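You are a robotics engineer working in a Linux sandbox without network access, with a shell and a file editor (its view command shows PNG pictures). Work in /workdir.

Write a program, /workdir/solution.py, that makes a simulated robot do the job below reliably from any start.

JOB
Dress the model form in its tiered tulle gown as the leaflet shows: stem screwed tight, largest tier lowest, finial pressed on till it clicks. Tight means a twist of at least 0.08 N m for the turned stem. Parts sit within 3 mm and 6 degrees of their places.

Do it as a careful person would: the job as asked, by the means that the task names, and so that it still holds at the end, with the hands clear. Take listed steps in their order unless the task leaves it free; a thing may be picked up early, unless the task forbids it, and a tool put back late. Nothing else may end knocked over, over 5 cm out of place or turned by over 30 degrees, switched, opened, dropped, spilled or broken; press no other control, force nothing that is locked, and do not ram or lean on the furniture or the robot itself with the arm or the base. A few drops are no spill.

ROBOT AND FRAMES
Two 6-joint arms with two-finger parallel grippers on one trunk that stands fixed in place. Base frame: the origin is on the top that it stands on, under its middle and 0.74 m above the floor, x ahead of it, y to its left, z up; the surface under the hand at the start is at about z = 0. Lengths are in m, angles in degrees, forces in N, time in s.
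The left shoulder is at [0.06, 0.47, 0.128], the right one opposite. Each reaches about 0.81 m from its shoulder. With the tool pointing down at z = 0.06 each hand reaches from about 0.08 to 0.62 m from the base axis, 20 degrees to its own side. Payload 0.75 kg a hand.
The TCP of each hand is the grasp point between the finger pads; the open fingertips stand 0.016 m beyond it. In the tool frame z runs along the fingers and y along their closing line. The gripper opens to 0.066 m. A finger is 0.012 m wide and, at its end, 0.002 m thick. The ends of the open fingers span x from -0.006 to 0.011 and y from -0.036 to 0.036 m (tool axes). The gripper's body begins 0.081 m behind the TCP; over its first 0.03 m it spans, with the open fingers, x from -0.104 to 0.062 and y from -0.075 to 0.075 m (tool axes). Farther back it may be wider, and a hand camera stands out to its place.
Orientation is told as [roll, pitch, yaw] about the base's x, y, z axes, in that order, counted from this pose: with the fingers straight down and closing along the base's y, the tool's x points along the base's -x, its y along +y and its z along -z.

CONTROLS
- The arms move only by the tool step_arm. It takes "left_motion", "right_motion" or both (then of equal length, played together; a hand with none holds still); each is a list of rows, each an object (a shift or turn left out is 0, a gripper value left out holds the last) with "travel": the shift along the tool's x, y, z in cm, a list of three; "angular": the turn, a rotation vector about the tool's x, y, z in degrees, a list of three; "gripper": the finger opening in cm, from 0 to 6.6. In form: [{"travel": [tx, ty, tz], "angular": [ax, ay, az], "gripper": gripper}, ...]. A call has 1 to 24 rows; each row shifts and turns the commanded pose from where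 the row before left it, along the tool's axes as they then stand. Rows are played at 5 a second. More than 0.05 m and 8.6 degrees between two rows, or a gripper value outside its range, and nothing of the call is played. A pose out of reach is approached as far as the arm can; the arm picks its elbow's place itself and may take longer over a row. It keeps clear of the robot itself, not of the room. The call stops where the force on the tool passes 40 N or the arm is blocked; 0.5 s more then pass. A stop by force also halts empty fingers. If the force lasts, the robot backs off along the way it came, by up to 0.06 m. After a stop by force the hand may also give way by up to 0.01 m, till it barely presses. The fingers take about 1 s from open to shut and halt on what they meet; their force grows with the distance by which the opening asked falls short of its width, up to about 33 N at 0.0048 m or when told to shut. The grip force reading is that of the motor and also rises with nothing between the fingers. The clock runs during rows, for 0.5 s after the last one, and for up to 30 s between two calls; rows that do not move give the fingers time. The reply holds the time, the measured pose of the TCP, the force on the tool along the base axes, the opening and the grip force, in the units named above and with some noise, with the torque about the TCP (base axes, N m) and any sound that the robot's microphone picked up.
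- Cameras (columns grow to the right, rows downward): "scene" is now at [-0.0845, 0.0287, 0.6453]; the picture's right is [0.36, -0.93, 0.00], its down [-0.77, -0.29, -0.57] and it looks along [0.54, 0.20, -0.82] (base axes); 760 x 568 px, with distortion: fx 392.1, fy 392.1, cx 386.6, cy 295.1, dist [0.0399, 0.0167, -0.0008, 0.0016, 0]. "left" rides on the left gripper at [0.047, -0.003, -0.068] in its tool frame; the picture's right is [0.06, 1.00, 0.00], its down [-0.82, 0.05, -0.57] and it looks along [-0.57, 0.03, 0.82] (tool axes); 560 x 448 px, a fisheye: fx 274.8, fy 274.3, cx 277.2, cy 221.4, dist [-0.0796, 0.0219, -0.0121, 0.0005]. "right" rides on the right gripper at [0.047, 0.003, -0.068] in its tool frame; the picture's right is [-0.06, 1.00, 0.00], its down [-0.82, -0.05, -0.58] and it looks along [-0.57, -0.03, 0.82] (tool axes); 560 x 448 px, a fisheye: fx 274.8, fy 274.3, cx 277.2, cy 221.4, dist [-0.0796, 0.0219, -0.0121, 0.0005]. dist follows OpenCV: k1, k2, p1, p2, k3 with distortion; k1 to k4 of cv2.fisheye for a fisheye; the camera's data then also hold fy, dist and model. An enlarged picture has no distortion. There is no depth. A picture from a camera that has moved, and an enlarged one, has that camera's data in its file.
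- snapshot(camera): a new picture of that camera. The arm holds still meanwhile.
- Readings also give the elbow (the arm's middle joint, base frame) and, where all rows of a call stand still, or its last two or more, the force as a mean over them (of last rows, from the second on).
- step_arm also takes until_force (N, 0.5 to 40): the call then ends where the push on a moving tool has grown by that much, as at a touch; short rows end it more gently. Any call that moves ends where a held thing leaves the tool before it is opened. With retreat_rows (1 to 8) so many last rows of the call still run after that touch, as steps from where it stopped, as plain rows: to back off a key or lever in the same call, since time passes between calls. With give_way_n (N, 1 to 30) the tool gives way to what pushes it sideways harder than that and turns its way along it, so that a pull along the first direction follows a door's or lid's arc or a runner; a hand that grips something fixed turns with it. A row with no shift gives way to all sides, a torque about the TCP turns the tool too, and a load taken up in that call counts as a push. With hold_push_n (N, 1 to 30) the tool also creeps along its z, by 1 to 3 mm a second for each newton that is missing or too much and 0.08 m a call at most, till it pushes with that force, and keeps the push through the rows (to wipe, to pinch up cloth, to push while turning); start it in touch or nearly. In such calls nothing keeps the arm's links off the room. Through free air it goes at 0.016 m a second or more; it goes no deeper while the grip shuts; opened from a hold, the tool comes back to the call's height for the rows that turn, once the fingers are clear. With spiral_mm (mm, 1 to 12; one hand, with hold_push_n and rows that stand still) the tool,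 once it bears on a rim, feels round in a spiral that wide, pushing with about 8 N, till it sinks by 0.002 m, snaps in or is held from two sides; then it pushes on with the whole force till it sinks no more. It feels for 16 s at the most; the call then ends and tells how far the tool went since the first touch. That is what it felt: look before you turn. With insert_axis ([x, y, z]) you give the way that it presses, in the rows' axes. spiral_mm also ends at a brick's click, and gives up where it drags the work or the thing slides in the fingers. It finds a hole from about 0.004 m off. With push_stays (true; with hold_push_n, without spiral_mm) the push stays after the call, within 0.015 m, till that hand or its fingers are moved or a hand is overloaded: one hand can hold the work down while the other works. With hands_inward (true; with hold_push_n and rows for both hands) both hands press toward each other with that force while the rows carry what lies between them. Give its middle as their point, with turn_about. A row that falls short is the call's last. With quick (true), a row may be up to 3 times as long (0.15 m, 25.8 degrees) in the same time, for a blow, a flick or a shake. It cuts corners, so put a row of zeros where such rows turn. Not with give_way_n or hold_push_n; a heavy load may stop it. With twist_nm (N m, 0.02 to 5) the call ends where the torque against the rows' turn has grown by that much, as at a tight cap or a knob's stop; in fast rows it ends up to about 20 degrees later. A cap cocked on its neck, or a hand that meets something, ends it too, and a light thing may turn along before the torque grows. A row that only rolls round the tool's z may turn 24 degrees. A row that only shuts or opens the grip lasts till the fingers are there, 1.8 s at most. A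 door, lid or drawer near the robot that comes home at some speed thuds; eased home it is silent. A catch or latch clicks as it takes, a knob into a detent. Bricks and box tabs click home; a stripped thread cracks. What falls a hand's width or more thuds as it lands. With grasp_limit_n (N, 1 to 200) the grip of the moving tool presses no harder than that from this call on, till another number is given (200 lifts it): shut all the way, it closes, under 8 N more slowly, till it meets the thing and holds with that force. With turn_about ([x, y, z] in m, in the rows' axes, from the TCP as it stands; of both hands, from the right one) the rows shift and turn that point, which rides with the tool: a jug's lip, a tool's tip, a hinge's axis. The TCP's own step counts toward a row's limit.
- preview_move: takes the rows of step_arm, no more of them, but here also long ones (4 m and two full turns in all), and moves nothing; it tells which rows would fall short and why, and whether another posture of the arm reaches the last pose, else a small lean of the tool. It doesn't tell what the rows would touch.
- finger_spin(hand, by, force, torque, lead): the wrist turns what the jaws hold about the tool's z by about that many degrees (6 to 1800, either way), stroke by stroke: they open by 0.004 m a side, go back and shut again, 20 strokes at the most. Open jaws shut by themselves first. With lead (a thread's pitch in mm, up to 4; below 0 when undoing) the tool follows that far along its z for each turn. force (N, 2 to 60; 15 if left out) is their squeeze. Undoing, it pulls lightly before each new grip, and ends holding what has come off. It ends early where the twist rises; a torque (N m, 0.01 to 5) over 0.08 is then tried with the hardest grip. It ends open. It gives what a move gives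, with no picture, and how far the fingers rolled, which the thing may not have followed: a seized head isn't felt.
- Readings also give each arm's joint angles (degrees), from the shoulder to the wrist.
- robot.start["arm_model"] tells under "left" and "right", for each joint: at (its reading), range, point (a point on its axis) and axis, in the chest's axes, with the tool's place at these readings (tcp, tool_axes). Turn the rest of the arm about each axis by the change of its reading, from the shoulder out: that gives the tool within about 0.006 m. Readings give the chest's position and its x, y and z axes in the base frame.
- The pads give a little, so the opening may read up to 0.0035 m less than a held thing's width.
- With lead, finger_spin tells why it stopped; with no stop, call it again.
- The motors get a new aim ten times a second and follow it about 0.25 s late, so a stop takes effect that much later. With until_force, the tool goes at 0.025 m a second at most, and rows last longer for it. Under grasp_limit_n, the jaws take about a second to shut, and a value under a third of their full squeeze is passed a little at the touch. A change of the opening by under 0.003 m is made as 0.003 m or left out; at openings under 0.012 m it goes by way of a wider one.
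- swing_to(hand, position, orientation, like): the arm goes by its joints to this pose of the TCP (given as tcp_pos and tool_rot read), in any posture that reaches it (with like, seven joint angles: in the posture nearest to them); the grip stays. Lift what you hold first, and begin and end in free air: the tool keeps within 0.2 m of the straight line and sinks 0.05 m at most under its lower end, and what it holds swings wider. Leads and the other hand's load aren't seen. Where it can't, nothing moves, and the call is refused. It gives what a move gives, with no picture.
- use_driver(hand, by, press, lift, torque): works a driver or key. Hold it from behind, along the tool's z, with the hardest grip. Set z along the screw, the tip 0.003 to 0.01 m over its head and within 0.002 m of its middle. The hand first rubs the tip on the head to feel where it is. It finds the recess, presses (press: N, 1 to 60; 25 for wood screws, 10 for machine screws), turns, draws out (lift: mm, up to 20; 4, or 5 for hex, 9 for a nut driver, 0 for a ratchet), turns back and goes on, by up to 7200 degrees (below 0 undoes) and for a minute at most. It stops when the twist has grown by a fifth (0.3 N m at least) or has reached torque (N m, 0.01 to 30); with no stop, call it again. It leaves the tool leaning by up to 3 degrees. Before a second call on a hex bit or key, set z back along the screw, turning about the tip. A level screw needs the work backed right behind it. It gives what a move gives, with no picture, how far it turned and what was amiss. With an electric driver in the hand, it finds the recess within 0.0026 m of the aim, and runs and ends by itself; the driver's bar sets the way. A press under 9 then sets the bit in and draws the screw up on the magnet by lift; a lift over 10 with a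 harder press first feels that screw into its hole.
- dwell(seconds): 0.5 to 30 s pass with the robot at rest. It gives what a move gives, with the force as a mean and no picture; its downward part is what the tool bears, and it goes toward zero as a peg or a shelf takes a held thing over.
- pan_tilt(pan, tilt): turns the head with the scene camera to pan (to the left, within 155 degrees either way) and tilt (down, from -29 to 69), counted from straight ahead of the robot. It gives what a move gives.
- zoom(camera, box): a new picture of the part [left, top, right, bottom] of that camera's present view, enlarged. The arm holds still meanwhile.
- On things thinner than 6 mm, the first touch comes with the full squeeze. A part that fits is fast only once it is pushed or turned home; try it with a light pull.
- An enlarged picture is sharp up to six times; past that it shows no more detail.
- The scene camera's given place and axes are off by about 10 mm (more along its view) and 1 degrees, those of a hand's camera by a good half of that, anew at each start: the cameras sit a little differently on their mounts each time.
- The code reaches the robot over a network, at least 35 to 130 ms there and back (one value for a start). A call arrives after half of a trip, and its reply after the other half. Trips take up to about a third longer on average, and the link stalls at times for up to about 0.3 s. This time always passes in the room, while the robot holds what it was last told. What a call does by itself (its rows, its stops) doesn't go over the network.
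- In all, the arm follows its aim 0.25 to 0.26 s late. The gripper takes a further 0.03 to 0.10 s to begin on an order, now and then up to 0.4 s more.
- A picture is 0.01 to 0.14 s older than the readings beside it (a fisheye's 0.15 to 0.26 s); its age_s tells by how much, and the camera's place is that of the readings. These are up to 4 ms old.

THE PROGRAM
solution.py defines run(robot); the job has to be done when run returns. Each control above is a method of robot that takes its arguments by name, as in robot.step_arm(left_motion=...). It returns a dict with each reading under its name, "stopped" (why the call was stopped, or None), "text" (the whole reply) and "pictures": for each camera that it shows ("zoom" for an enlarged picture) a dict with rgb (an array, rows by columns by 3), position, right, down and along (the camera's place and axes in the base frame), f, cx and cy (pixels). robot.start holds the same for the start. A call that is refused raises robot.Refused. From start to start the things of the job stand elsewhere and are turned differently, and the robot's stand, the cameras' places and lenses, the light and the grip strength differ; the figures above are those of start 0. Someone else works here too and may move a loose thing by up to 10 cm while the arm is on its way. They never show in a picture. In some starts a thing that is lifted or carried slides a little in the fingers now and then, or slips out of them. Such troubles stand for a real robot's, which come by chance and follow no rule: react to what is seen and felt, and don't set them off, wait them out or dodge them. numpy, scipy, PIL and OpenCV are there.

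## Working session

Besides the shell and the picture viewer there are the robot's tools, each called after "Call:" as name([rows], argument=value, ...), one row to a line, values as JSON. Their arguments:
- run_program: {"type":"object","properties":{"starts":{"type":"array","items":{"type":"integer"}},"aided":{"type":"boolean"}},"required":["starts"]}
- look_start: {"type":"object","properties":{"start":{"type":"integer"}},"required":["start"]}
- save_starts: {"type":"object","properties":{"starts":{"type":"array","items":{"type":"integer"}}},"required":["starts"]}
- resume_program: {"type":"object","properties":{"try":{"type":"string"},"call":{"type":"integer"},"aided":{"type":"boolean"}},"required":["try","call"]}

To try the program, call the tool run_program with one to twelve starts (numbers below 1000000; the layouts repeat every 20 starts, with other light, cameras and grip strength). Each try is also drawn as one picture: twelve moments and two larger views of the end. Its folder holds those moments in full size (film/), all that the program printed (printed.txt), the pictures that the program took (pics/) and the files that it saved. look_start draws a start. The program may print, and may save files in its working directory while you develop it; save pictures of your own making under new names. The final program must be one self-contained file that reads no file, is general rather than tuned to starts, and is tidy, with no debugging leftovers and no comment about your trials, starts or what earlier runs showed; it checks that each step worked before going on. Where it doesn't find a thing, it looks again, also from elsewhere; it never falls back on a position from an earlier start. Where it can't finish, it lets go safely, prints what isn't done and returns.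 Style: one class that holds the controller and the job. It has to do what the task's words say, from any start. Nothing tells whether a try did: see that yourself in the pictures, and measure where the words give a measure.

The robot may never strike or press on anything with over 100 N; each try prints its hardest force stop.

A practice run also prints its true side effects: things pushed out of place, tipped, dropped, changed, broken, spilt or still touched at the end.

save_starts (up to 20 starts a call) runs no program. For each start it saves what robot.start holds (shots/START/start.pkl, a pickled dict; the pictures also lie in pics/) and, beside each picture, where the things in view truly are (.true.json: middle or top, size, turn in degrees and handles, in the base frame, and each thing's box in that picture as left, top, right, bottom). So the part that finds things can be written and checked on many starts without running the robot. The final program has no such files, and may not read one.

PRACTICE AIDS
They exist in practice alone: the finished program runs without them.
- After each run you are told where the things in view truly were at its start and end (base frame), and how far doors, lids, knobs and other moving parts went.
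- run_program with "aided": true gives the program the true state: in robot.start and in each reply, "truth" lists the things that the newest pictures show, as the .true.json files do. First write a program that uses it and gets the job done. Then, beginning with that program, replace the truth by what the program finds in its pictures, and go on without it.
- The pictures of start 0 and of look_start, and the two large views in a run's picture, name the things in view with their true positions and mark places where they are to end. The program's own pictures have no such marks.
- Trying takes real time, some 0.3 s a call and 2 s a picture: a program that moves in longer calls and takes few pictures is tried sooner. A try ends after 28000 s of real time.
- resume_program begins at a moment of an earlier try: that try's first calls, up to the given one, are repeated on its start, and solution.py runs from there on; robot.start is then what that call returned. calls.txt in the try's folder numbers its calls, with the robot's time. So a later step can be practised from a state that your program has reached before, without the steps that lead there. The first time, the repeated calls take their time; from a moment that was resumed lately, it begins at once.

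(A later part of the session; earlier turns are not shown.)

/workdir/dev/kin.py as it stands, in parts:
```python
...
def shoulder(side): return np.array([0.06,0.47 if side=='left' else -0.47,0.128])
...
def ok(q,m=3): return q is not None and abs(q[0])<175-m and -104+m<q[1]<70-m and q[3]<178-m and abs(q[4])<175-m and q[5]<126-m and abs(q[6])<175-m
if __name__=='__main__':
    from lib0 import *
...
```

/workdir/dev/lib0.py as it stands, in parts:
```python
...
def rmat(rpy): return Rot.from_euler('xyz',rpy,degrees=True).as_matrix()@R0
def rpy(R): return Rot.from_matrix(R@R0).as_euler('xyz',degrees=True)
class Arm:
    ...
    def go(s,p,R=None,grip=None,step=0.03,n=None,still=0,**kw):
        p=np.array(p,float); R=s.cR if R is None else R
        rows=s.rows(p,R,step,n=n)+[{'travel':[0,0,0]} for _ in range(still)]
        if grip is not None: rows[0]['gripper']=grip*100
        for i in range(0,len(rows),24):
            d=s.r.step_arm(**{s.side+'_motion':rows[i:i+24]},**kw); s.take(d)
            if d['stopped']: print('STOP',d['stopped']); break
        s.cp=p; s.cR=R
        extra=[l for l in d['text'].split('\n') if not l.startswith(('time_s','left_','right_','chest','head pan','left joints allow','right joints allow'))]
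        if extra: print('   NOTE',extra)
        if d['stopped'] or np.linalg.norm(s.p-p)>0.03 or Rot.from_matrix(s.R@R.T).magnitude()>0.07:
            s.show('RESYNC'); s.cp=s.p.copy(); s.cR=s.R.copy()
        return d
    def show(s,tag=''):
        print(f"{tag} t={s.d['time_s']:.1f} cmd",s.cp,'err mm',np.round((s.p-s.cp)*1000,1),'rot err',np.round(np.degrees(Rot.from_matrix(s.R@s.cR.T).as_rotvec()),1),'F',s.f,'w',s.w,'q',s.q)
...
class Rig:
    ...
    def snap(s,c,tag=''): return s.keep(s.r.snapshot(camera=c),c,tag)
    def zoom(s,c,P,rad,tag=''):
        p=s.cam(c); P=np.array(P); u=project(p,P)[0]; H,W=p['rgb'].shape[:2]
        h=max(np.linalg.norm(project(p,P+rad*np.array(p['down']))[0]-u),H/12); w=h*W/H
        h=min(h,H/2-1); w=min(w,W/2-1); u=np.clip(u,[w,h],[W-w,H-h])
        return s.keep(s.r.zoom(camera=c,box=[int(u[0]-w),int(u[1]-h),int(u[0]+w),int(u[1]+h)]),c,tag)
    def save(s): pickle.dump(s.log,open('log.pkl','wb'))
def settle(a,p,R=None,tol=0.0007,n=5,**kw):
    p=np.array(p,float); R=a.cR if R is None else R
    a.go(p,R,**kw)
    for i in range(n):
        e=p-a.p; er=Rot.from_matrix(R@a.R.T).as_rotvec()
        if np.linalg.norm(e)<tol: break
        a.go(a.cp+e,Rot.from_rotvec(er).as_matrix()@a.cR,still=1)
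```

Call:
run_program(starts=[0], aided=true)

```text
start 0: the program ran to its end; ended at 176 s after 162 calls; force stops 0; side effects: none; picture: runs/005_start0/film.png
truly, at the start (base frame, m): model form foot middle [0.288, 0.11, 0.017], turned -93.0 degrees; hoop cage middle [0.185, -0.145, 0.038], turned 103.0 degrees; largest tulle tier middle [0.391, 0.477, 0.056], turned -140.0 degrees; large tulle tier middle [0.442, 0.234, 0.046], turned 90.0 degrees; medium tulle tier middle [0.421, -0.079, 0.04], turned -79.0 degrees; small tulle tier middle [0.444, 0.072, 0.033], turned 84.0 degrees; satin sash middle [0.279, 0.29, 0.014], turned 141.0 degrees; model bodice middle [0.134, 0.168, 0.04], turned 169.0 degrees; neck ruff middle [0.18, 0.36, 0.006], turned 26.0 degrees; pearl choker middle [0.125, 0.066, 0.004], turned -38.0 degrees; turned stem middle [0.263, 0.007, 0.014], turned 19.0 degrees; neck finial middle [0.199, 0.258, 0.01], turned -110.0 degrees; feed block middle [0.445, -0.5, 0.027], turned -90.0 degrees; rubber buffer middle [0.295, -0.418, 0.007], turned -90.0 degrees; thumb nut middle [0.445, -0.595, 0.008], turned 90.0 degrees; fluter yoke middle [0.39, -0.325, 0.014], turned -90.0 degrees
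truly, at the end (base frame, m): model form foot middle [0.288, 0.11, 0.017], turned -93.0 degrees; hoop cage middle [0.185, -0.145, 0.038], turned 103.0 degrees; largest tulle tier middle [0.391, 0.477, 0.056], turned -140.0 degrees; large tulle tier middle [0.442, 0.234, 0.046], turned 90.0 degrees; medium tulle tier middle [0.421, -0.079, 0.04], turned -79.0 degrees; small tulle tier middle [0.444, 0.072, 0.033], turned 84.0 degrees; satin sash middle [0.279, 0.29, 0.014], turned 141.0 degrees; model bodice middle [0.134, 0.168, 0.04], turned 169.0 degrees; neck ruff middle [0.18, 0.36, 0.006], turned 26.0 degrees; pearl choker middle [0.125, 0.066, 0.004], turned -38.0 degrees; turned stem middle [0.263, 0.007, 0.014], turned 19.0 degrees; neck finial middle [0.199, 0.258, 0.01], turned -110.0 degrees; half bearing middle [0.22, -0.418, 0.008], turned -90.0 degrees; chalk puffer middle [0.315, 0.709, 0.022], turned -90.0 degrees; half bearing middle [0.22, -0.362, 0.008], turned -90.0 degrees; rubber buffer middle [0.295, -0.418, 0.007], turned -90.0 degrees
 0.0659 q [ -1.1  -3.2   0.  109.9   0.   73.  -49.5]
large tulle tier t=27.7 cmd [0.442 0.234 0.122] err mm [0.6 0.5 1.7] rot err [ 0.2 -0.4  0.5] F [-0.8  0.2  2.2] w 0.0659 q [ 31.8  19.5   0.   83.5  -0.4  76.8 -49.4]
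small tulle tier t=40.8 cmd [0.444 0.072 0.095] err mm [ 1.7  0.7 -6.8] rot err [1.1 0.4 0.5] F [ 1.7 -1.7  0.7] w 0.0659 q [ 46.1  46.2   0.   44.7  -0.6  90.2 -49.5]
satin sash t=54.8 cmd [0.279 0.29  0.058] err mm [ 1.6 -0.7  2.7] rot err [ 0.1 -0.5 -0.1] F [0.4 0.1 0.7] w 0.0659 q [ 39.6  -4.1   0.  128.9  -0.5  55.  -49.6]
   NOTE ["left hand out of reach, approached as far as the arm can: row 1 (row 1: the arm would meet the robot's body; short by 0.003 m and 6.0 degrees)"]
RESYNC t=63.5 cmd [0.18  0.36  0.041] err mm [ 1.9 -0.8 32.8] rot err [-0.3 -0.7 69.3] F [0.1 0.6 1.8] w 0.0659 q [ 42.9 -30.3   0.  148.9  -0.6  60.9  70. ]
   NOTE ["left hand out of reach, approached as far as the arm can: row 1 (row 1: the arm would meet the robot's body; short by 0.002 m and 8.0 degrees)"]
RESYNC t=64.4 cmd [0.18  0.36  0.041] err mm [ 1.9 -0.8 32.6] rot err [ -0.7  -0.6 119.2] F [0.1 0.5 2.6] w 0.0659 q [ 43.  -30.3   0.  149.   -0.6  60.9  70. ]
neck ruff t=64.4 cmd [0.1819 0.3592 0.0736] err mm [0. 0. 0.] rot err [0. 0. 0.] F [0.1 0.5 2.6] w 0.0659 q [ 43.  -30.3   0.  149.   -0.6  60.9  70. ]
neck finial t=78.8 cmd [0.199 0.258 0.05 ] err mm [-0.8 -0.3 -1.8] rot err [ 0.1  0.3 -0.6] F [ 0.8 -1.5  0.1] w 0.0659 q [ 56.8  -7.8   0.  136.    0.2  52.1 -50.7]
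model bodice t=92.2 cmd [0.134 0.168 0.11 ] err mm [-1.8  1.1 -1.5] rot err [ 0.2 -0.1 -0.4] F [0.4 0.1 1.1] w 0.0659 q [ 76.6  -4.3   0.  118.6  -0.2  65.8 -50. ]
pearl choker t=105.4 cmd [0.125 0.066 0.038] err mm [-2.7  1.1 -2.5] rot err [ 0.4 -0.  -0.2] F [0.3 2.  0.7] w 0.0659 q [ 81.3  18.9   0.  102.8  -0.1  58.7 -49.8]
model form foot t=119.7 cmd [0.288 0.11  0.063] err mm [-2.6 -0.4 -3. ] rot err [ 0.4  0.3 -0.1] F [-0.3  0.   1.2] w 0.0659 q [ 58.   19.6   0.   96.3   0.   64.6 -49.9]
turned stem t=133.1 cmd [0.263 0.007 0.057] err mm [-3.3  0.2 -6.1] rot err [0.5 0.3 0.2] F [ 0.3 -2.3  0.6] w 0.0659 q [ 66.6  34.8   0.   72.7   0.   73.1 -49.5]
hoop cage t=155.5 cmd [ 0.185 -0.145  0.106] err mm [ 2.6 -0.1  0.4] rot err [-0.3 -1.   0.1] F [0.7 0.4 0.7] w 0.0659 q [ 69.1   2.7   0.  110.7  -1.1  66.7  50.4]
medium tulle tier t=169.6 cmd [ 0.421 -0.079  0.109] err mm [  0.3  -0.7 -16.8] rot err [-1.9  0.8  0.2] F [ 5.3  5.  -0.1] w 0.0659 q [47.5 40.3  0.  54.7 -0.7 86.8 50. ]
```

```bash
cd /workdir && cat > dev/logmont.py <<'EOF'
import pickle,sys,numpy as np,cv2
def sheet(ims,out,cols,w,labels=None):
    h=int(w*max(i.shape[0]/i.shape[1] for i in ims)); rows=(len(ims)+cols-1)//cols
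    M=np.zeros((rows*h,cols*w,3),np.uint8)
    for k,im in enumerate(ims):
        im=cv2.resize(np.ascontiguousarray(im),(w,int(w*im.shape[0]/im.shape[1])),interpolation=cv2.INTER_AREA if w<=im.shape[1] else cv2.INTER_CUBIC)
        if labels: cv2.putText(im,str(labels[k]),(3,14),0,0.45,(255,255,0),1,cv2.LINE_AA)
        M[(k//cols)*h:(k//cols)*h+im.shape[0],(k%cols)*w:(k%cols+1)*w]=im
    cv2.imwrite(out,M[...,::-1])
if __name__=='__main__':
    L=pickle.load(open(sys.argv[1],'rb')); idx=eval(sys.argv[2]); idx=[i for i in idx if i<len(L)]
    sheet([L[i]['pic']['rgb'] for i in idx],sys.argv[5] if len(sys.argv)>5 else '/workdir/view/a.png',int(sys.argv[3]),int(sys.argv[4]),[f"{i} {L[i]['cam']} {L[i]['tag']}" for i in idx])
EOF
python3 dev/logmont.py runs/005_start0/log.pkl "[0,1,3,4, 18,19,21,22, 25,26,31,34, 37,40,43,46, 49,52,55,58]" 4 440
```

```text
(no output)
```

View /workdir/view/a.png

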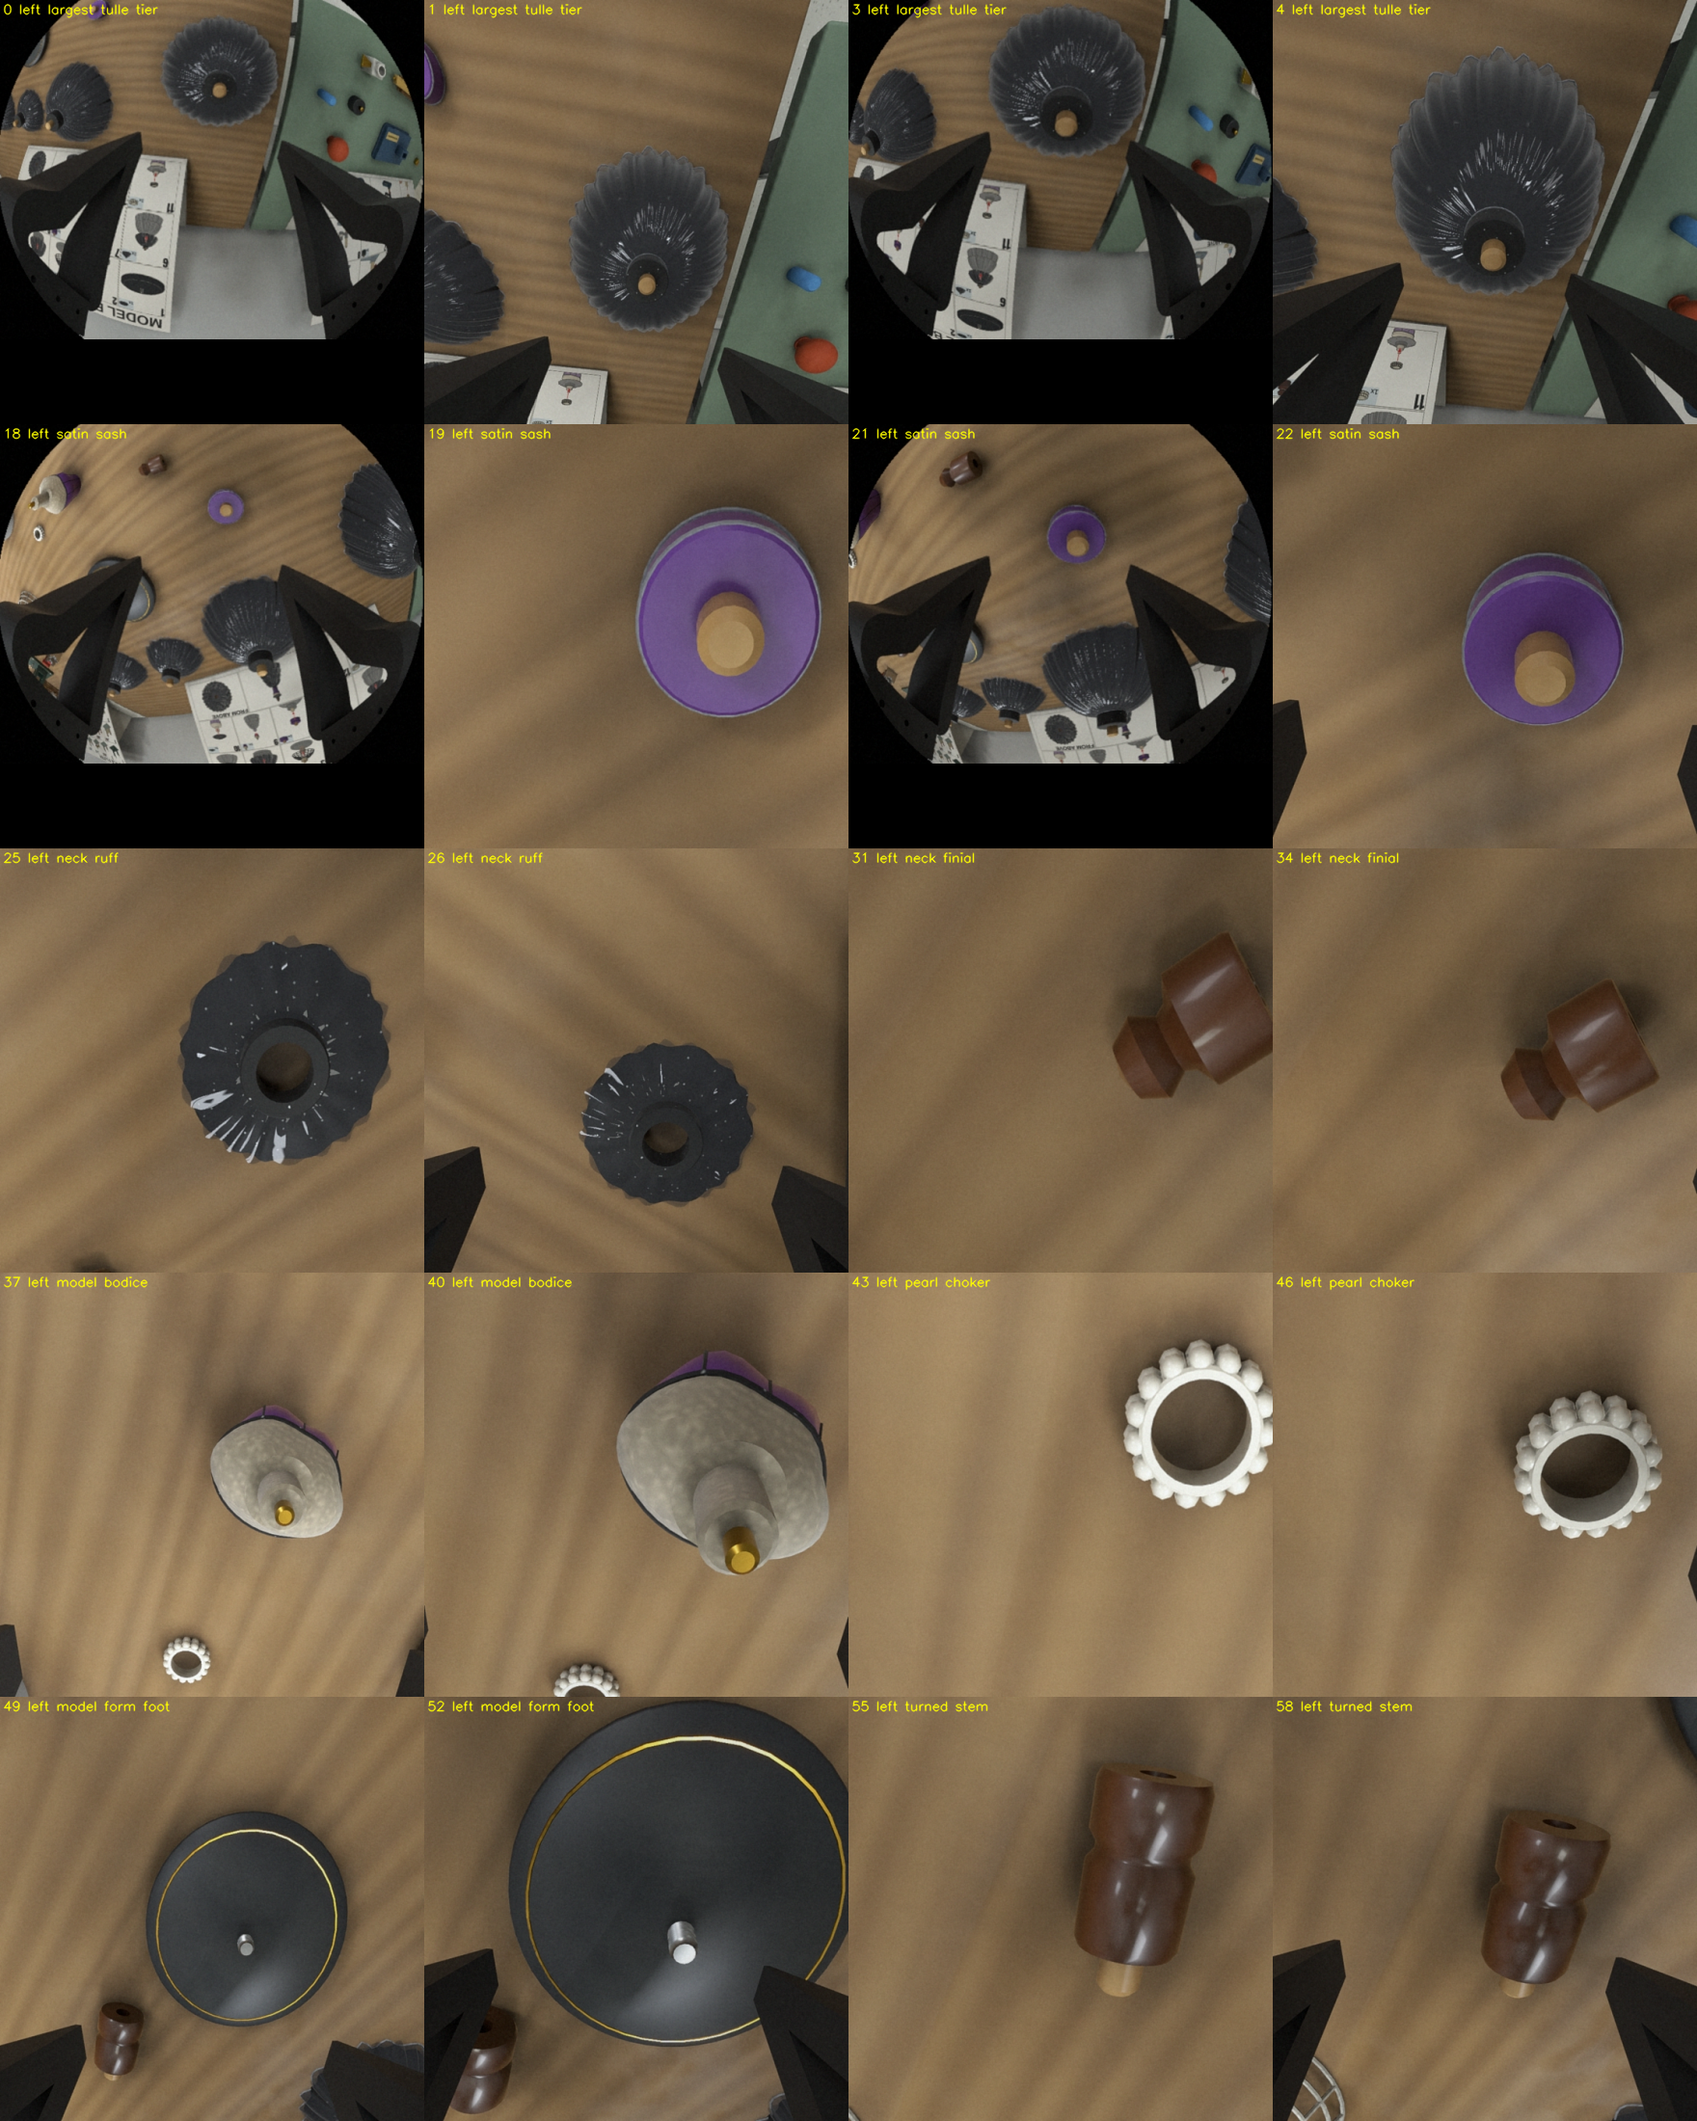

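```bash
cd /workdir && cat > dev/e3.py <<'EOF'
import sys; sys.path.insert(0,'/workdir/dev')
from lib0 import *
import kin
def run(robot):
    G=Rig(robot); T0=dict(G.truth)
    a=G.A['left']; side='left'; sh=kin.shoulder(side)
    head=np.array(G.base['scene']['position'])
    for n,gz in (('satin sash',0.02),('model bodice',0.07),('neck ruff',0.02),('pearl choker',0.018),('small tulle tier',0.055),('large tulle tier',0.082),('largest tulle tier',0.102)):
        t=T0[n]; c=np.array(t['centre']); top=t['foot_top_z'][1]
        az=np.degrees(np.arctan2(c[1]-sh[1],c[0]-sh[0])); R=rmat([0,0,az])
        a.go(np.r_[a.cp[:2],0.15],grip=0.05); a.go(np.r_[c[:2],0.15],R)
        settle(a,np.r_[c[:2],gz+0.02],R)
        if gz<0.021 and n!='satin sash':
            a.go(a.cp-[0,0,0.035],until_force=5,step=0.004); a.show('touch'); 
            settle(a,a.p+[0,0,0.002],R)
        else: settle(a,np.r_[c[:2],gz],R)
        pg=a.p.copy()
        G.snap(side,n+' pre'); 
        a.go(a.cp,grip=0,grasp_limit_n=12,still=2); a.show('gripped '+n); print(a.d['left_finger_force'])
        G.zoom(side,a.p,0.03,n+' held')
        a.go(np.r_[c[:2],0.15]); G.zoom(side,a.p,0.03,n+' lifted'); print('truth',G.truth[n],a.p,rpy(a.R))
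        a.go([0.25,0.25,0.3],rmat([0,0,-50]))
        p=np.array([0.15,0.1,0.4]); v=head-p; v/=np.linalg.norm(v)
        z=-np.cross(v,[0,0,1]); z/=np.linalg.norm(z); Rs=np.c_[-v,np.cross(z,-v),z]
        Rm=rmat([0,-45,-70]); a.go([0.2,0.15,0.38],Rm)
        Rs=Rs if np.trace(Rs.T@Rm)>0 else Rs@np.diag([-1,-1,1])
        robot.pan_tilt(pan=20,tilt=45); G.base['scene']=G.snap('scene',n)
        head=np.array(G.base['scene']['position'])
        a.go(p,Rs,still=2); a.show('side')
        G.zoom('scene',a.p+a.R[:,2]*(gz-top/2),max(t['size'])*0.55+0.008,n+' side')
        if 'tier' in n: G.zoom('scene',a.p+a.R[:,2]*0.005,0.03,n+' side')
        z2=z*np.cos(1.0)+v*np.sin(1.0); Ru=Rot.from_rotvec(np.cross(z,v)*1.0).as_matrix()@Rs
        a.go(p,Ru,still=2); a.show('under')
        G.zoom('scene',a.p+a.R[:,2]*min(gz-0.01,0.03 if 'tier' in n else 1),0.03,n+' under')
        if 'tier' in n: G.zoom('scene',a.p+a.R[:,2]*0.04,0.09,n+' under')
        a.go(p,Rs); a.go([0.2,0.15,0.38],Rm); a.go([0.25,0.25,0.3],rmat([0,0,-50])); a.go(np.r_[c[:2],0.15],R)
        settle(a,pg+[0,0,0.01],R); settle(a,pg,R,n=2); a.go(a.cp,grip=0.05,still=2)
        G.save()
    a.go(np.r_[a.cp[:2],0.2])
    G.snap('scene'); G.save()
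EOF
cp dev/e3.py solution.py
```

```text
(no output)
```

Call:
run_program(starts=[0], aided=true)

```text
start 0: the program ran to its end; ended at 339 s after 291 calls; force stops 1, the hardest at 40 N; side effects: none; picture: runs/006_start0/film.png
truly, at the start (base frame, m): model form foot middle [0.288, 0.11, 0.017], turned -93.0 degrees; hoop cage middle [0.185, -0.145, 0.038], turned 103.0 degrees; largest tulle tier middle [0.391, 0.477, 0.056], turned -140.0 degrees; large tulle tier middle [0.442, 0.234, 0.046], turned 90.0 degrees; medium tulle tier middle [0.421, -0.079, 0.04], turned -79.0 degrees; small tulle tier middle [0.444, 0.072, 0.033], turned 84.0 degrees; satin sash middle [0.279, 0.29, 0.014], turned 141.0 degrees; model bodice middle [0.134, 0.168, 0.04], turned 169.0 degrees; neck ruff middle [0.18, 0.36, 0.006], turned 26.0 degrees; pearl choker middle [0.125, 0.066, 0.004], turned -38.0 degrees; turned stem middle [0.263, 0.007, 0.014], turned 19.0 degrees; neck finial middle [0.199, 0.258, 0.01], turned -110.0 degrees; feed block middle [0.445, -0.5, 0.027], turned -90.0 degrees; rubber buffer middle [0.295, -0.418, 0.007], turned -90.0 degrees; thumb nut middle [0.445, -0.595, 0.008], turned 90.0 degrees; fluter yoke middle [0.39, -0.325, 0.014], turned -90.0 degrees
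truly, at the end (base frame, m): model form foot middle [0.288, 0.11, 0.017], turned -93.0 degrees; hoop cage middle [0.185, -0.145, 0.038], turned 103.0 degrees; largest tulle tier middle [0.393, 0.476, 0.056], turned -140.0 degrees; large tulle tier middle [0.439, 0.228, 0.046], turned 90.0 degrees; medium tulle tier middle [0.421, -0.079, 0.04], turned -79.0 degrees; small tulle tier middle [0.463, 0.09, 0.033], turned 84.0 degrees; satin sash middle [0.271, 0.28, 0.014], turned 141.0 degrees; model bodice middle [0.119, 0.163, 0.04], turned 173.0 degrees; neck ruff middle [0.175, 0.358, 0.006], turned 29.0 degrees; pearl choker middle [0.126, 0.069, 0.004], turned -38.0 degrees; turned stem middle [0.263, 0.007, 0.014], turned 19.0 degrees; neck finial middle [0.199, 0.258, 0.01], turned -110.0 degrees; feed block middle [0.445, -0.5, 0.027], turned -90.0 degrees; rubber buffer middle [0.295, -0.418, 0.007], turned -90.0 degrees; chalk cartridge middle [0.395, 0.635, 0.022], turned 90.0 degrees; thumb nut middle [0.445, -0.595, 0.008], turned 90.0 degrees
 N']
   NOTE ['stops so far: 1, the hardest at 40 N']
   NOTE ['stops so far: 1, the hardest at 40 N']
   NOTE ['stops so far: 1, the hardest at 40 N']
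   NOTE ['stops so far: 1, the hardest at 40 N']
   NOTE ['stops so far: 1, the hardest at 40 N']
   NOTE ['stops so far: 1, the hardest at 40 N']
   NOTE ['stops so far: 1, the hardest at 40 N']
   NOTE ['stops so far: 1, the hardest at 40 N']
   NOTE ['stops so far: 1, the hardest at 40 N']
   NOTE ['stops so far: 1, the hardest at 40 N']
gripped largest tulle tier t=307.9 cmd [0.3878 0.4757 0.1057] err mm [ 1.5  0.9 -5.4] rot err [-0.3  0.9 -0.1] F [-0.5  0.2  0.7] w 0.0309 q [ -1.    0.2   0.  115.   -0.3  65.6  -0.2]
9.2
   NOTE ['stops so far: 1, the hardest at 40 N']
truth {'name': 'largest tulle tier', 'centre': [0.393, 0.477, 0.093], 'size': [0.16, 0.16, 0.112], 'yaw': -141.0, 'tilt': 1, 'foot_top_z': [0.035, 0.151]} [0.3912 0.4782 0.1368] [0.3 1.8 0.6]
   NOTE ['stops so far: 1, the hardest at 40 N']
   NOTE ['stops so far: 1, the hardest at 40 N']
   NOTE ['stops so far: 1, the hardest at 40 N']
side t=317.8 cmd [0.15 0.1  0.4 ] err mm [ 2.4  1.2 -1.1] rot err [ 0.2 -0.4  0.2] F [ 0.3 -1.1 -0.2] w 0.0309 q [  79.4  -34.1    0.   126.1 -105.9    6.9   63.5]
   NOTE ["left hand out of reach, approached as far as the arm can: row 1 (row 1: the arm can't take that pose from this posture; short by 0.0 m and 6.0 degrees)", 'stops so far: 1, the hardest at 40 N']
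RESYNC t=318.7 cmd [0.15 0.1  0.4 ] err mm [ 0.6  0.9 -1.2] rot err [40.4 12.3 37.5] F [ 0.6 -1.9 -0.2] w 0.0309 q [  78.9  -34.1    0.   126.5 -117.3    5.9   75.6]
under t=318.7 cmd [0.1506 0.1009 0.3988] err mm [0. 0. 0.] rot err [0. 0. 0.] F [ 0.6 -1.9 -0.2] w 0.0309 q [  78.9  -34.1    0.   126.5 -117.3    5.9   75.6]
   NOTE ['stops so far: 1, the hardest at 40 N']
   NOTE ['stops so far: 1, the hardest at 40 N']
   NOTE ['stops so far: 1, the hardest at 40 N']
   NOTE ['stops so far: 1, the hardest at 40 N']
   NOTE ['stops so far: 1, the hardest at 40 N']
   NOTE ['stops so far: 1, the hardest at 40 N']
   NOTE ['stops so far: 1, the hardest at 40 N']
   NOTE ['stops so far: 1, the hardest at 40 N']
   NOTE ['stops so far: 1, the hardest at 40 N']
   NOTE ['stops so far: 1, the hardest at 40 N']
   NOTE ['stops so far: 1, the hardest at 40 N']
   NOTE ['stops so far: 1, the hardest at 40 N']
   NOTE ['stops so far: 1, the hardest at 40 N']
   NOTE ['stops so far: 1, the hardest at 40 N']
   NOTE ['stops so far: 1, the hardest at 40 N']
```

```bash
cd /workdir && sed -i "s/'right joints allow'))\]/'right joints allow','stops so far'))]/" dev/lib0.py; grep -v "NOTE \['stops so far" runs/006_start0/printed.txt | cut -c1-230 | head -70; python3 - <<'EOF'
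import pickle
L=pickle.load(open('runs/006_start0/log.pkl','rb'))
print([(i,e['tag']) for i,e in enumerate(L) if 'side' in e['tag']])
EOF
```

```text
gripped satin sash t=18.4 cmd [0.2793 0.2875 0.0214] err mm [-0.4  2.4 -2.3] rot err [0.8 0.1 0. ] F [-0.8  1.9  0.4] w 0.0315 q [ 39.5   1.6   0.  132.2  -0.2  46.5   0.1]
9.9
truth {'name': 'satin sash', 'centre': [0.271, 0.284, 0.137], 'size': [0.034, 0.034, 0.028], 'yaw': 140.0, 'tilt': 2, 'foot_top_z': [0.122, 0.151]} [0.2777 0.2921 0.1403] [  0.2   0.9 -39.5]
side t=28.1 cmd [0.15 0.1  0.4 ] err mm [-1.4 -1.   0. ] rot err [ 0.2 -0.7  0.2] F [-0.7 -0.9  1.1] w 0.0317 q [  80.6  -33.8    0.   125.8 -103.9    7.9   58.3]
   NOTE ["left hand out of reach, approached as far as the arm can: row 1 (row 1: the arm can't take that pose from this posture; short by 0.0 m and 6.0 degrees)"]
RESYNC t=28.9 cmd [0.15 0.1  0.4 ] err mm [-2.3 -1.3 -0.9] rot err [38.2 11.  40.2] F [ 0.3 -1.1  0.7] w 0.0317 q [  80.1  -33.8    0.   126.3 -115.3    7.1   69.7]
under t=28.9 cmd [0.1477 0.0987 0.3991] err mm [0. 0. 0.] rot err [0. 0. 0.] F [ 0.3 -1.1  0.7] w 0.0317 q [  80.1  -33.8    0.   126.3 -115.3    7.1   69.7]
   NOTE ["left hand out of reach, approached as far as the arm can: row 1 (row 1: the arm can't take that pose from this posture; short by 0.007 m and 6.0 degrees)"]
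RESYNC t=30.8 cmd [0.2  0.15 0.38] err mm [-47.6 -50.2  10.4] rot err [-25.4 -52.5 -20.4] F [ 1.1  1.4 -1.1] w 0.0317 q [ 79.7 -33.7   0.  126.3 -94.2   7.1  50.1]
gripped model bodice t=66.2 cmd [0.134  0.1693 0.0628] err mm [ 3.4 -2.5  9.4] rot err [-1.  -0.6 -0.1] F [1.3 2.1 3.3] w 0.0162 q [ 75.9  -0.6   0.  122.2  -0.4  58.2  -0.3]
10.1
truth {'name': 'model bodice', 'centre': [0.119, 0.164, 0.118], 'size': [0.052, 0.04, 0.08], 'yaw': 171.0, 'tilt': 4, 'foot_top_z': [0.076, 0.159]} [0.1341 0.1672 0.1466] [ -0.2   1.7 -76.3]
side t=76.0 cmd [0.15 0.1  0.4 ] err mm [1.4 2.4 9. ] rot err [-1.  -0.1  0.5] F [-0.1 -1.4  0.7] w 0.0145 q [  80.   -34.3    0.   125.1 -102.5    7.8   60.8]
   NOTE ["left hand out of reach, approached as far as the arm can: row 1 (row 1: the arm can't take that pose from this posture; short by 0.0 m and 6.0 degrees)"]
RESYNC t=76.9 cmd [0.15 0.1  0.4 ] err mm [-1.5  1.7  8.7] rot err [39.2 12.6 37.7] F [ 0.1 -2.5  0.8] w 0.0145 q [  79.8  -34.3    0.   125.5 -113.2    7.    71.4]
under t=76.9 cmd [0.1485 0.1017 0.4087] err mm [0. 0. 0.] rot err [0. 0. 0.] F [ 0.1 -2.5  0.8] w 0.0145 q [  79.8  -34.3    0.   125.5 -113.2    7.    71.4]
   NOTE ["left hand out of reach, approached as far as the arm can: row 1 (row 1: the arm can't take that pose from this posture; short by 0.008 m and 6.0 degrees)"]
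RESYNC t=78.8 cmd [0.2  0.15 0.38] err mm [-47.9 -48.2  14.3] rot err [-27.1 -50.1 -19.4] F [ 0.1  1.7 -1.2] w 0.0145 q [ 79.3 -34.2   0.  126.2 -93.3   6.4  52.1]
STOP stopped in row 9 (left hand): the force on the tool changed by as much as was asked; the commanded pose now lies on the row's line, as far along as the tool got
   NOTE ["left hand out of reach, approached as far as the arm can: row 9 (row 9: the arm would meet the robot's body; short by 0.004 m and 0.0 degrees)", "stopped in row 9 (left hand): the force on the tool changed by as much as 
RESYNC t=107.2 cmd [0.1829 0.3632 0.0048] err mm [-0.5 -6.5 14.2] rot err [-1.1 -0.2  0. ] F [-1.5  0.4  7.1] w 0.05 q [ 42.5 -20.5   0.  155.3   0.3  44.4  -0.3]
touch t=107.2 cmd [0.1824 0.3567 0.019 ] err mm [0. 0. 0.] rot err [0. 0. 0.] F [-1.5  0.4  7.1] w 0.05 q [ 42.5 -20.5   0.  155.3   0.3  44.4  -0.3]
gripped neck ruff t=112.0 cmd [0.1838 0.3551 0.022 ] err mm [-1.   1.2 -0.6] rot err [ 0.1 -0.1 -0.3] F [ 1.   0.4 -1. ] w 0.0233 q [ 43.  -20.3   0.  154.4  -0.3  45.8   0.4]
9.6
truth {'name': 'neck ruff', 'centre': [0.166, 0.355, 0.128], 'size': [0.058, 0.055, 0.011], 'yaw': 27.0, 'tilt': 1, 'foot_top_z': [0.122, 0.134]} [0.1786 0.3612 0.143 ] [  0.3   0.8 -42.8]
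side t=122.2 cmd [0.15 0.1  0.4 ] err mm [ 0.6 -1.6  0.5] rot err [ 0.2 -0.3 -0.1] F [-0.5 -0.2  0.5] w 0.0233 q [  79.8  -33.6    0.   125.5 -104.9    7.1   62.8]
   NOTE ["left hand out of reach, approached as far as the arm can: row 1 (row 1: the arm can't take that pose from this posture; short by 0.0 m and 6.0 degrees)"]
RESYNC t=123.0 cmd [0.15 0.1  0.4 ] err mm [-0.6 -2.2  1.9] rot err [39.9 12.  37.8] F [ 0.4 -1.7  1.5] w 0.0233 q [  79.7  -33.6    0.   125.9 -117.1    6.9   74.8]
under t=123.0 cmd [0.1494 0.0978 0.4019] err mm [0. 0. 0.] rot err [0. 0. 0.] F [ 0.4 -1.7  1.5] w 0.0233 q [  79.7  -33.6    0.   125.9 -117.1    6.9   74.8]
STOP stopped in row 7 (left hand): the force on the tool changed by as much as was asked; the commanded pose now lies on the row's line, as far along as the tool got
   NOTE ["stopped in row 7 (left hand): the force on the tool changed by as much as was asked; the commanded pose now lies on the row's line, as far along as the tool got"]
RESYNC t=151.7 cmd [0.1273 0.0605 0.0075] err mm [-0.2  1.5 17.5] rot err [ 0.2 -0.1 -0.5] F [ 0.6 -0.2  6.4] w 0.0504 q [ 80.8  20.4   0.  102.7  -0.2  56.4  -0.3]
touch t=151.7 cmd [0.1271 0.062  0.025 ] err mm [0. 0. 0.] rot err [0. 0. 0.] F [ 0.6 -0.2  6.4] w 0.0504 q [ 80.8  20.4   0.  102.7  -0.2  56.4  -0.3]
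gripped pearl choker t=161.7 cmd [0.1274 0.0615 0.0213] err mm [-0.7  1.   5.3] rot err [0.3 0.1 0.6] F [-0.1  0.7 -0.4] w 0.0 q [ 80.7  20.5   0.  102.2  -0.1  57.4  -0.3]
0.1
truth {'name': 'pearl choker', 'centre': [0.126, 0.069, 0.004], 'size': [0.024, 0.023, 0.008], 'yaw': -38.0, 'tilt': 0, 'foot_top_z': [0.0, 0.008]} [0.1246 0.0683 0.1398] [  0.1   2.1 -81. ]
side t=171.9 cmd [0.15 0.1  0.4 ] err mm [1.2 0.2 5.7] rot err [0.2 0.4 0.6] F [-0.5 -2.2  1.5] w 0.0 q [ 80.2 -34.    0.  124.6 -91.6   7.8  50. ]
   NOTE ["left hand out of reach, approached as far as the arm can: row 1 (row 1: the arm can't take that pose from this posture; short by 0.0 m and 6.0 degrees)"]
RESYNC t=172.8 cmd [0.15 0.1  0.4 ] err mm [-0.4  0.1  5.9] rot err [40.1 12.7 37.6] F [ 0.2 -2.2  0.7] w 0.0 q [  79.7  -34.     0.   125.3 -107.8    6.6   66.2]
under t=172.8 cmd [0.1496 0.1001 0.4059] err mm [0. 0. 0.] rot err [0. 0. 0.] F [ 0.2 -2.2  0.7] w 0.0 q [  79.7  -34.     0.   125.3 -107.8    6.6   66.2]
RESYNC t=204.2 cmd [0.4442 0.0729 0.04  ] err mm [-0.2 -2.  30.4] rot err [-1.5 -1.7  0.3] F [-12.9  10.6  23.6] w 0.0493 q [46.1 44.2  0.  51.9 -0.1 82.9  0.3]
STOP stopped in row 2 (left hand): the force on the tool passed its limit at 40 N (the readings are from after the stop); the commanded pose is now the measured one
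RESYNC t=206.1 cmd [0.4437 0.0732 0.0397] err mm [ 1.9 -3.7 30.1] rot err [-1.9 -1.7  0.6] F [ 2.1 -3.4  3.5] w 0.0496 q [46.  44.5  0.  51.4  0.2 82.8  0.2]
RESYNC t=208.1 cmd [0.4426 0.0742 0.0402] err mm [ 2.8 -4.3 29.7] rot err [-2.2 -2.4  0.2] F [-0.3 -2.7 17.8] w 0.0493 q [46.1 44.2  0.  51.9 -0.1 82.3  0.1]
gripped small tulle tier t=214.1 cmd [0.4454 0.0699 0.0699] err mm [ 9.2  9.3 -0.4] rot err [ 0.7 -0.7  0.2] F [ 4.1  2.1 21.4] w 0.0195 q [45.1 44.2  0.  52.  -1.1 82.3 -0.5]
10.2
truth {'name': 'small tulle tier', 'centre': [0.441, 0.07, 0.033], 'size': [0.102, 0.102, 0.065], 'yaw': 84.0, 'tilt': 0, 'foot_top_z': [0.0, 0.065]} [0.444  0.0754 0.122 ] [  0.1   1.7 -46.1]
RESYNC t=224.0 cmd [0.15 0.1  0.4 ] err mm [ 10.5  -5.2 -13.7] rot err [3.1 3.  1. ] F [ 0.4 -1.1  0.7] w 0.0 q [ 78.1 -32.4   0.  124.9 -77.6   6.3  37.9]
side t=224.0 cmd [0.1605 0.0948 0.3863] err mm [0. 0. 0.] rot err [0. 0. 0.] F [ 0.4 -1.1  0.7] w 0.0 q [ 78.1 -32.4   0.  124.9 -77.6   6.3  37.9]
   NOTE ["left hand out of reach, approached as far as the arm can: row 1 (row 1: the arm can't take that pose from this posture; short by 0.002 m and 7.0 degrees)", 'stops so far: 1, the hardest at 40 N']
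RESYNC t=225.0 cmd [0.15 0.1  0.4 ] err mm [  8.1  -5.8 -14.5] rot err [44.5 14.2 37.7] F [-1.  -3.   0.4] w 0.0 q [ 77.9 -32.4   0.  125.3 -81.6   5.   41.7]
under t=225.0 cmd [0.1581 0.0942 0.3855] err mm [0. 0. 0.] rot err [0. 0. 0.] F [-1.  -3.   0.4] w 0.0 q [ 77.9 -32.4   0.  125.3 -81.6   5.   41.7]
gripped large tulle tier t=261.6 cmd [0.4426 0.2331 0.0844] err mm [-1.4  0.9 -3.6] rot err [-0.1  0.9 -0.2] F [0.  0.5 0.1] w 0.0315 q [31.7 22.1  0.  88.   0.1 70.4 -0.1]
10.3
truth {'name': 'large tulle tier', 'centre': [0.435, 0.229, 0.1], 'size': [0.15, 0.15, 0.092], 'yaw': 90.0, 'tilt': 1, 'foot_top_z': [0.051, 0.148]} [0.4397 0.2352 0.1342] [  0.    1.7 -31.8]
side t=271.3 cmd [0.15 0.1  0.4 ] err mm [0.5 3.5 5.7] rot err [-0.7 -0.1  0.3] F [ 0.1 -1.1  0.8] w 0.0315 q [  80.   -34.6    0.   125.6 -103.     7.5   61.2]
   NOTE ["left hand out of reach, approached as far as the arm can: row 1 (row 1: the arm can't take that pose from this posture; short by 0.0 m and 6.0 degrees)", 'stops so far: 1, the hardest at 40 N']
RESYNC t=272.2 cmd [0.15 0.1  0.4 ] err mm [-2.3  2.8  5.3] rot err [39.5 12.5 37.5] F [-0.9 -1.5  0.2] w 0.0315 q [  79.9  -34.6    0.   126.1 -113.4    6.8   71.7]
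under t=272.2 cmd [0.1477 0.1028 0.4053] err mm [0. 0. 0.] rot err [0. 0. 0.] F [-0.9 -1.5  0.2] w 0.0315 q [  79.9  -34.6    0.   126.1 -113.4    6.8   71.7]
gripped largest tulle tier t=307.9 cmd [0.3878 0.4757 0.1057] err mm [ 1.5  0.9 -5.4] rot err [-0.3  0.9 -0.1] F [-0.5  0.2  0.7] w 0.0309 q [ -1.    0.2   0.  115.   -0.3  65.6  -0.2]
9.2
truth {'name': 'largest tulle tier', 'centre': [0.393, 0.477, 0.093], 'size': [0.16, 0.16, 0.112], 'yaw': -141.0, 'tilt': 1, 'foot_top_z': [0.035, 0.151]} [0.3912 0.4782 0.1368] [0.3 1.8 0.6]
side t=317.8 cmd [0.15 0.1  0.4 ] err mm [ 2.4  1.2 -1.1] rot err [ 0.2 -0.4  0.2] F [ 0.3 -1.1 -0.2] w 0.0309 q [  79.4  -34.1    0.   126.1 -105.9    6.9   63.5]
   NOTE ["left hand out of reach, approached as far as the arm can: row 1 (row 1: the arm can't take that pose from this posture; short by 0.0 m and 6.0 degrees)", 'stops so far: 1, the hardest at 40 N']
RESYNC t=318.7 cmd [0.15 0.1  0.4 ] err mm [ 0.6  0.9 -1.2] rot err [40.4 12.3 37.5] F [ 0.6 -1.9 -0.2] w 0.0309 q [  78.9  -34.1    0.   126.5 -117.3    5.9   75.6]
under t=318.7 cmd [0.1506 0.1009 0.3988] err mm [0. 0. 0.] rot err [0. 0. 0.] F [ 0.6 -1.9 -0.2] w 0.0309 q [  78.9  -34.1    0.   126.5 -117.3    5.9   75.6]
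[(4, 'satin sash side'), (10, 'model bodice side'), (16, 'neck ruff side'), (22, 'pearl choker side'), (28, 'small tulle tier side'), (29, 'small tulle tier side'), (36, 'large tulle tier side'), (37, 'large tulle tier side'), (44, 'largest tulle tier side'), (45, 'largest tulle tier side')]
```

```bash
cd /workdir && python3 dev/logmont.py runs/006_start0/log.pkl "[4,10,16,36,37,44, 1,7,13]" 3 640
```

```text
(no output)
```

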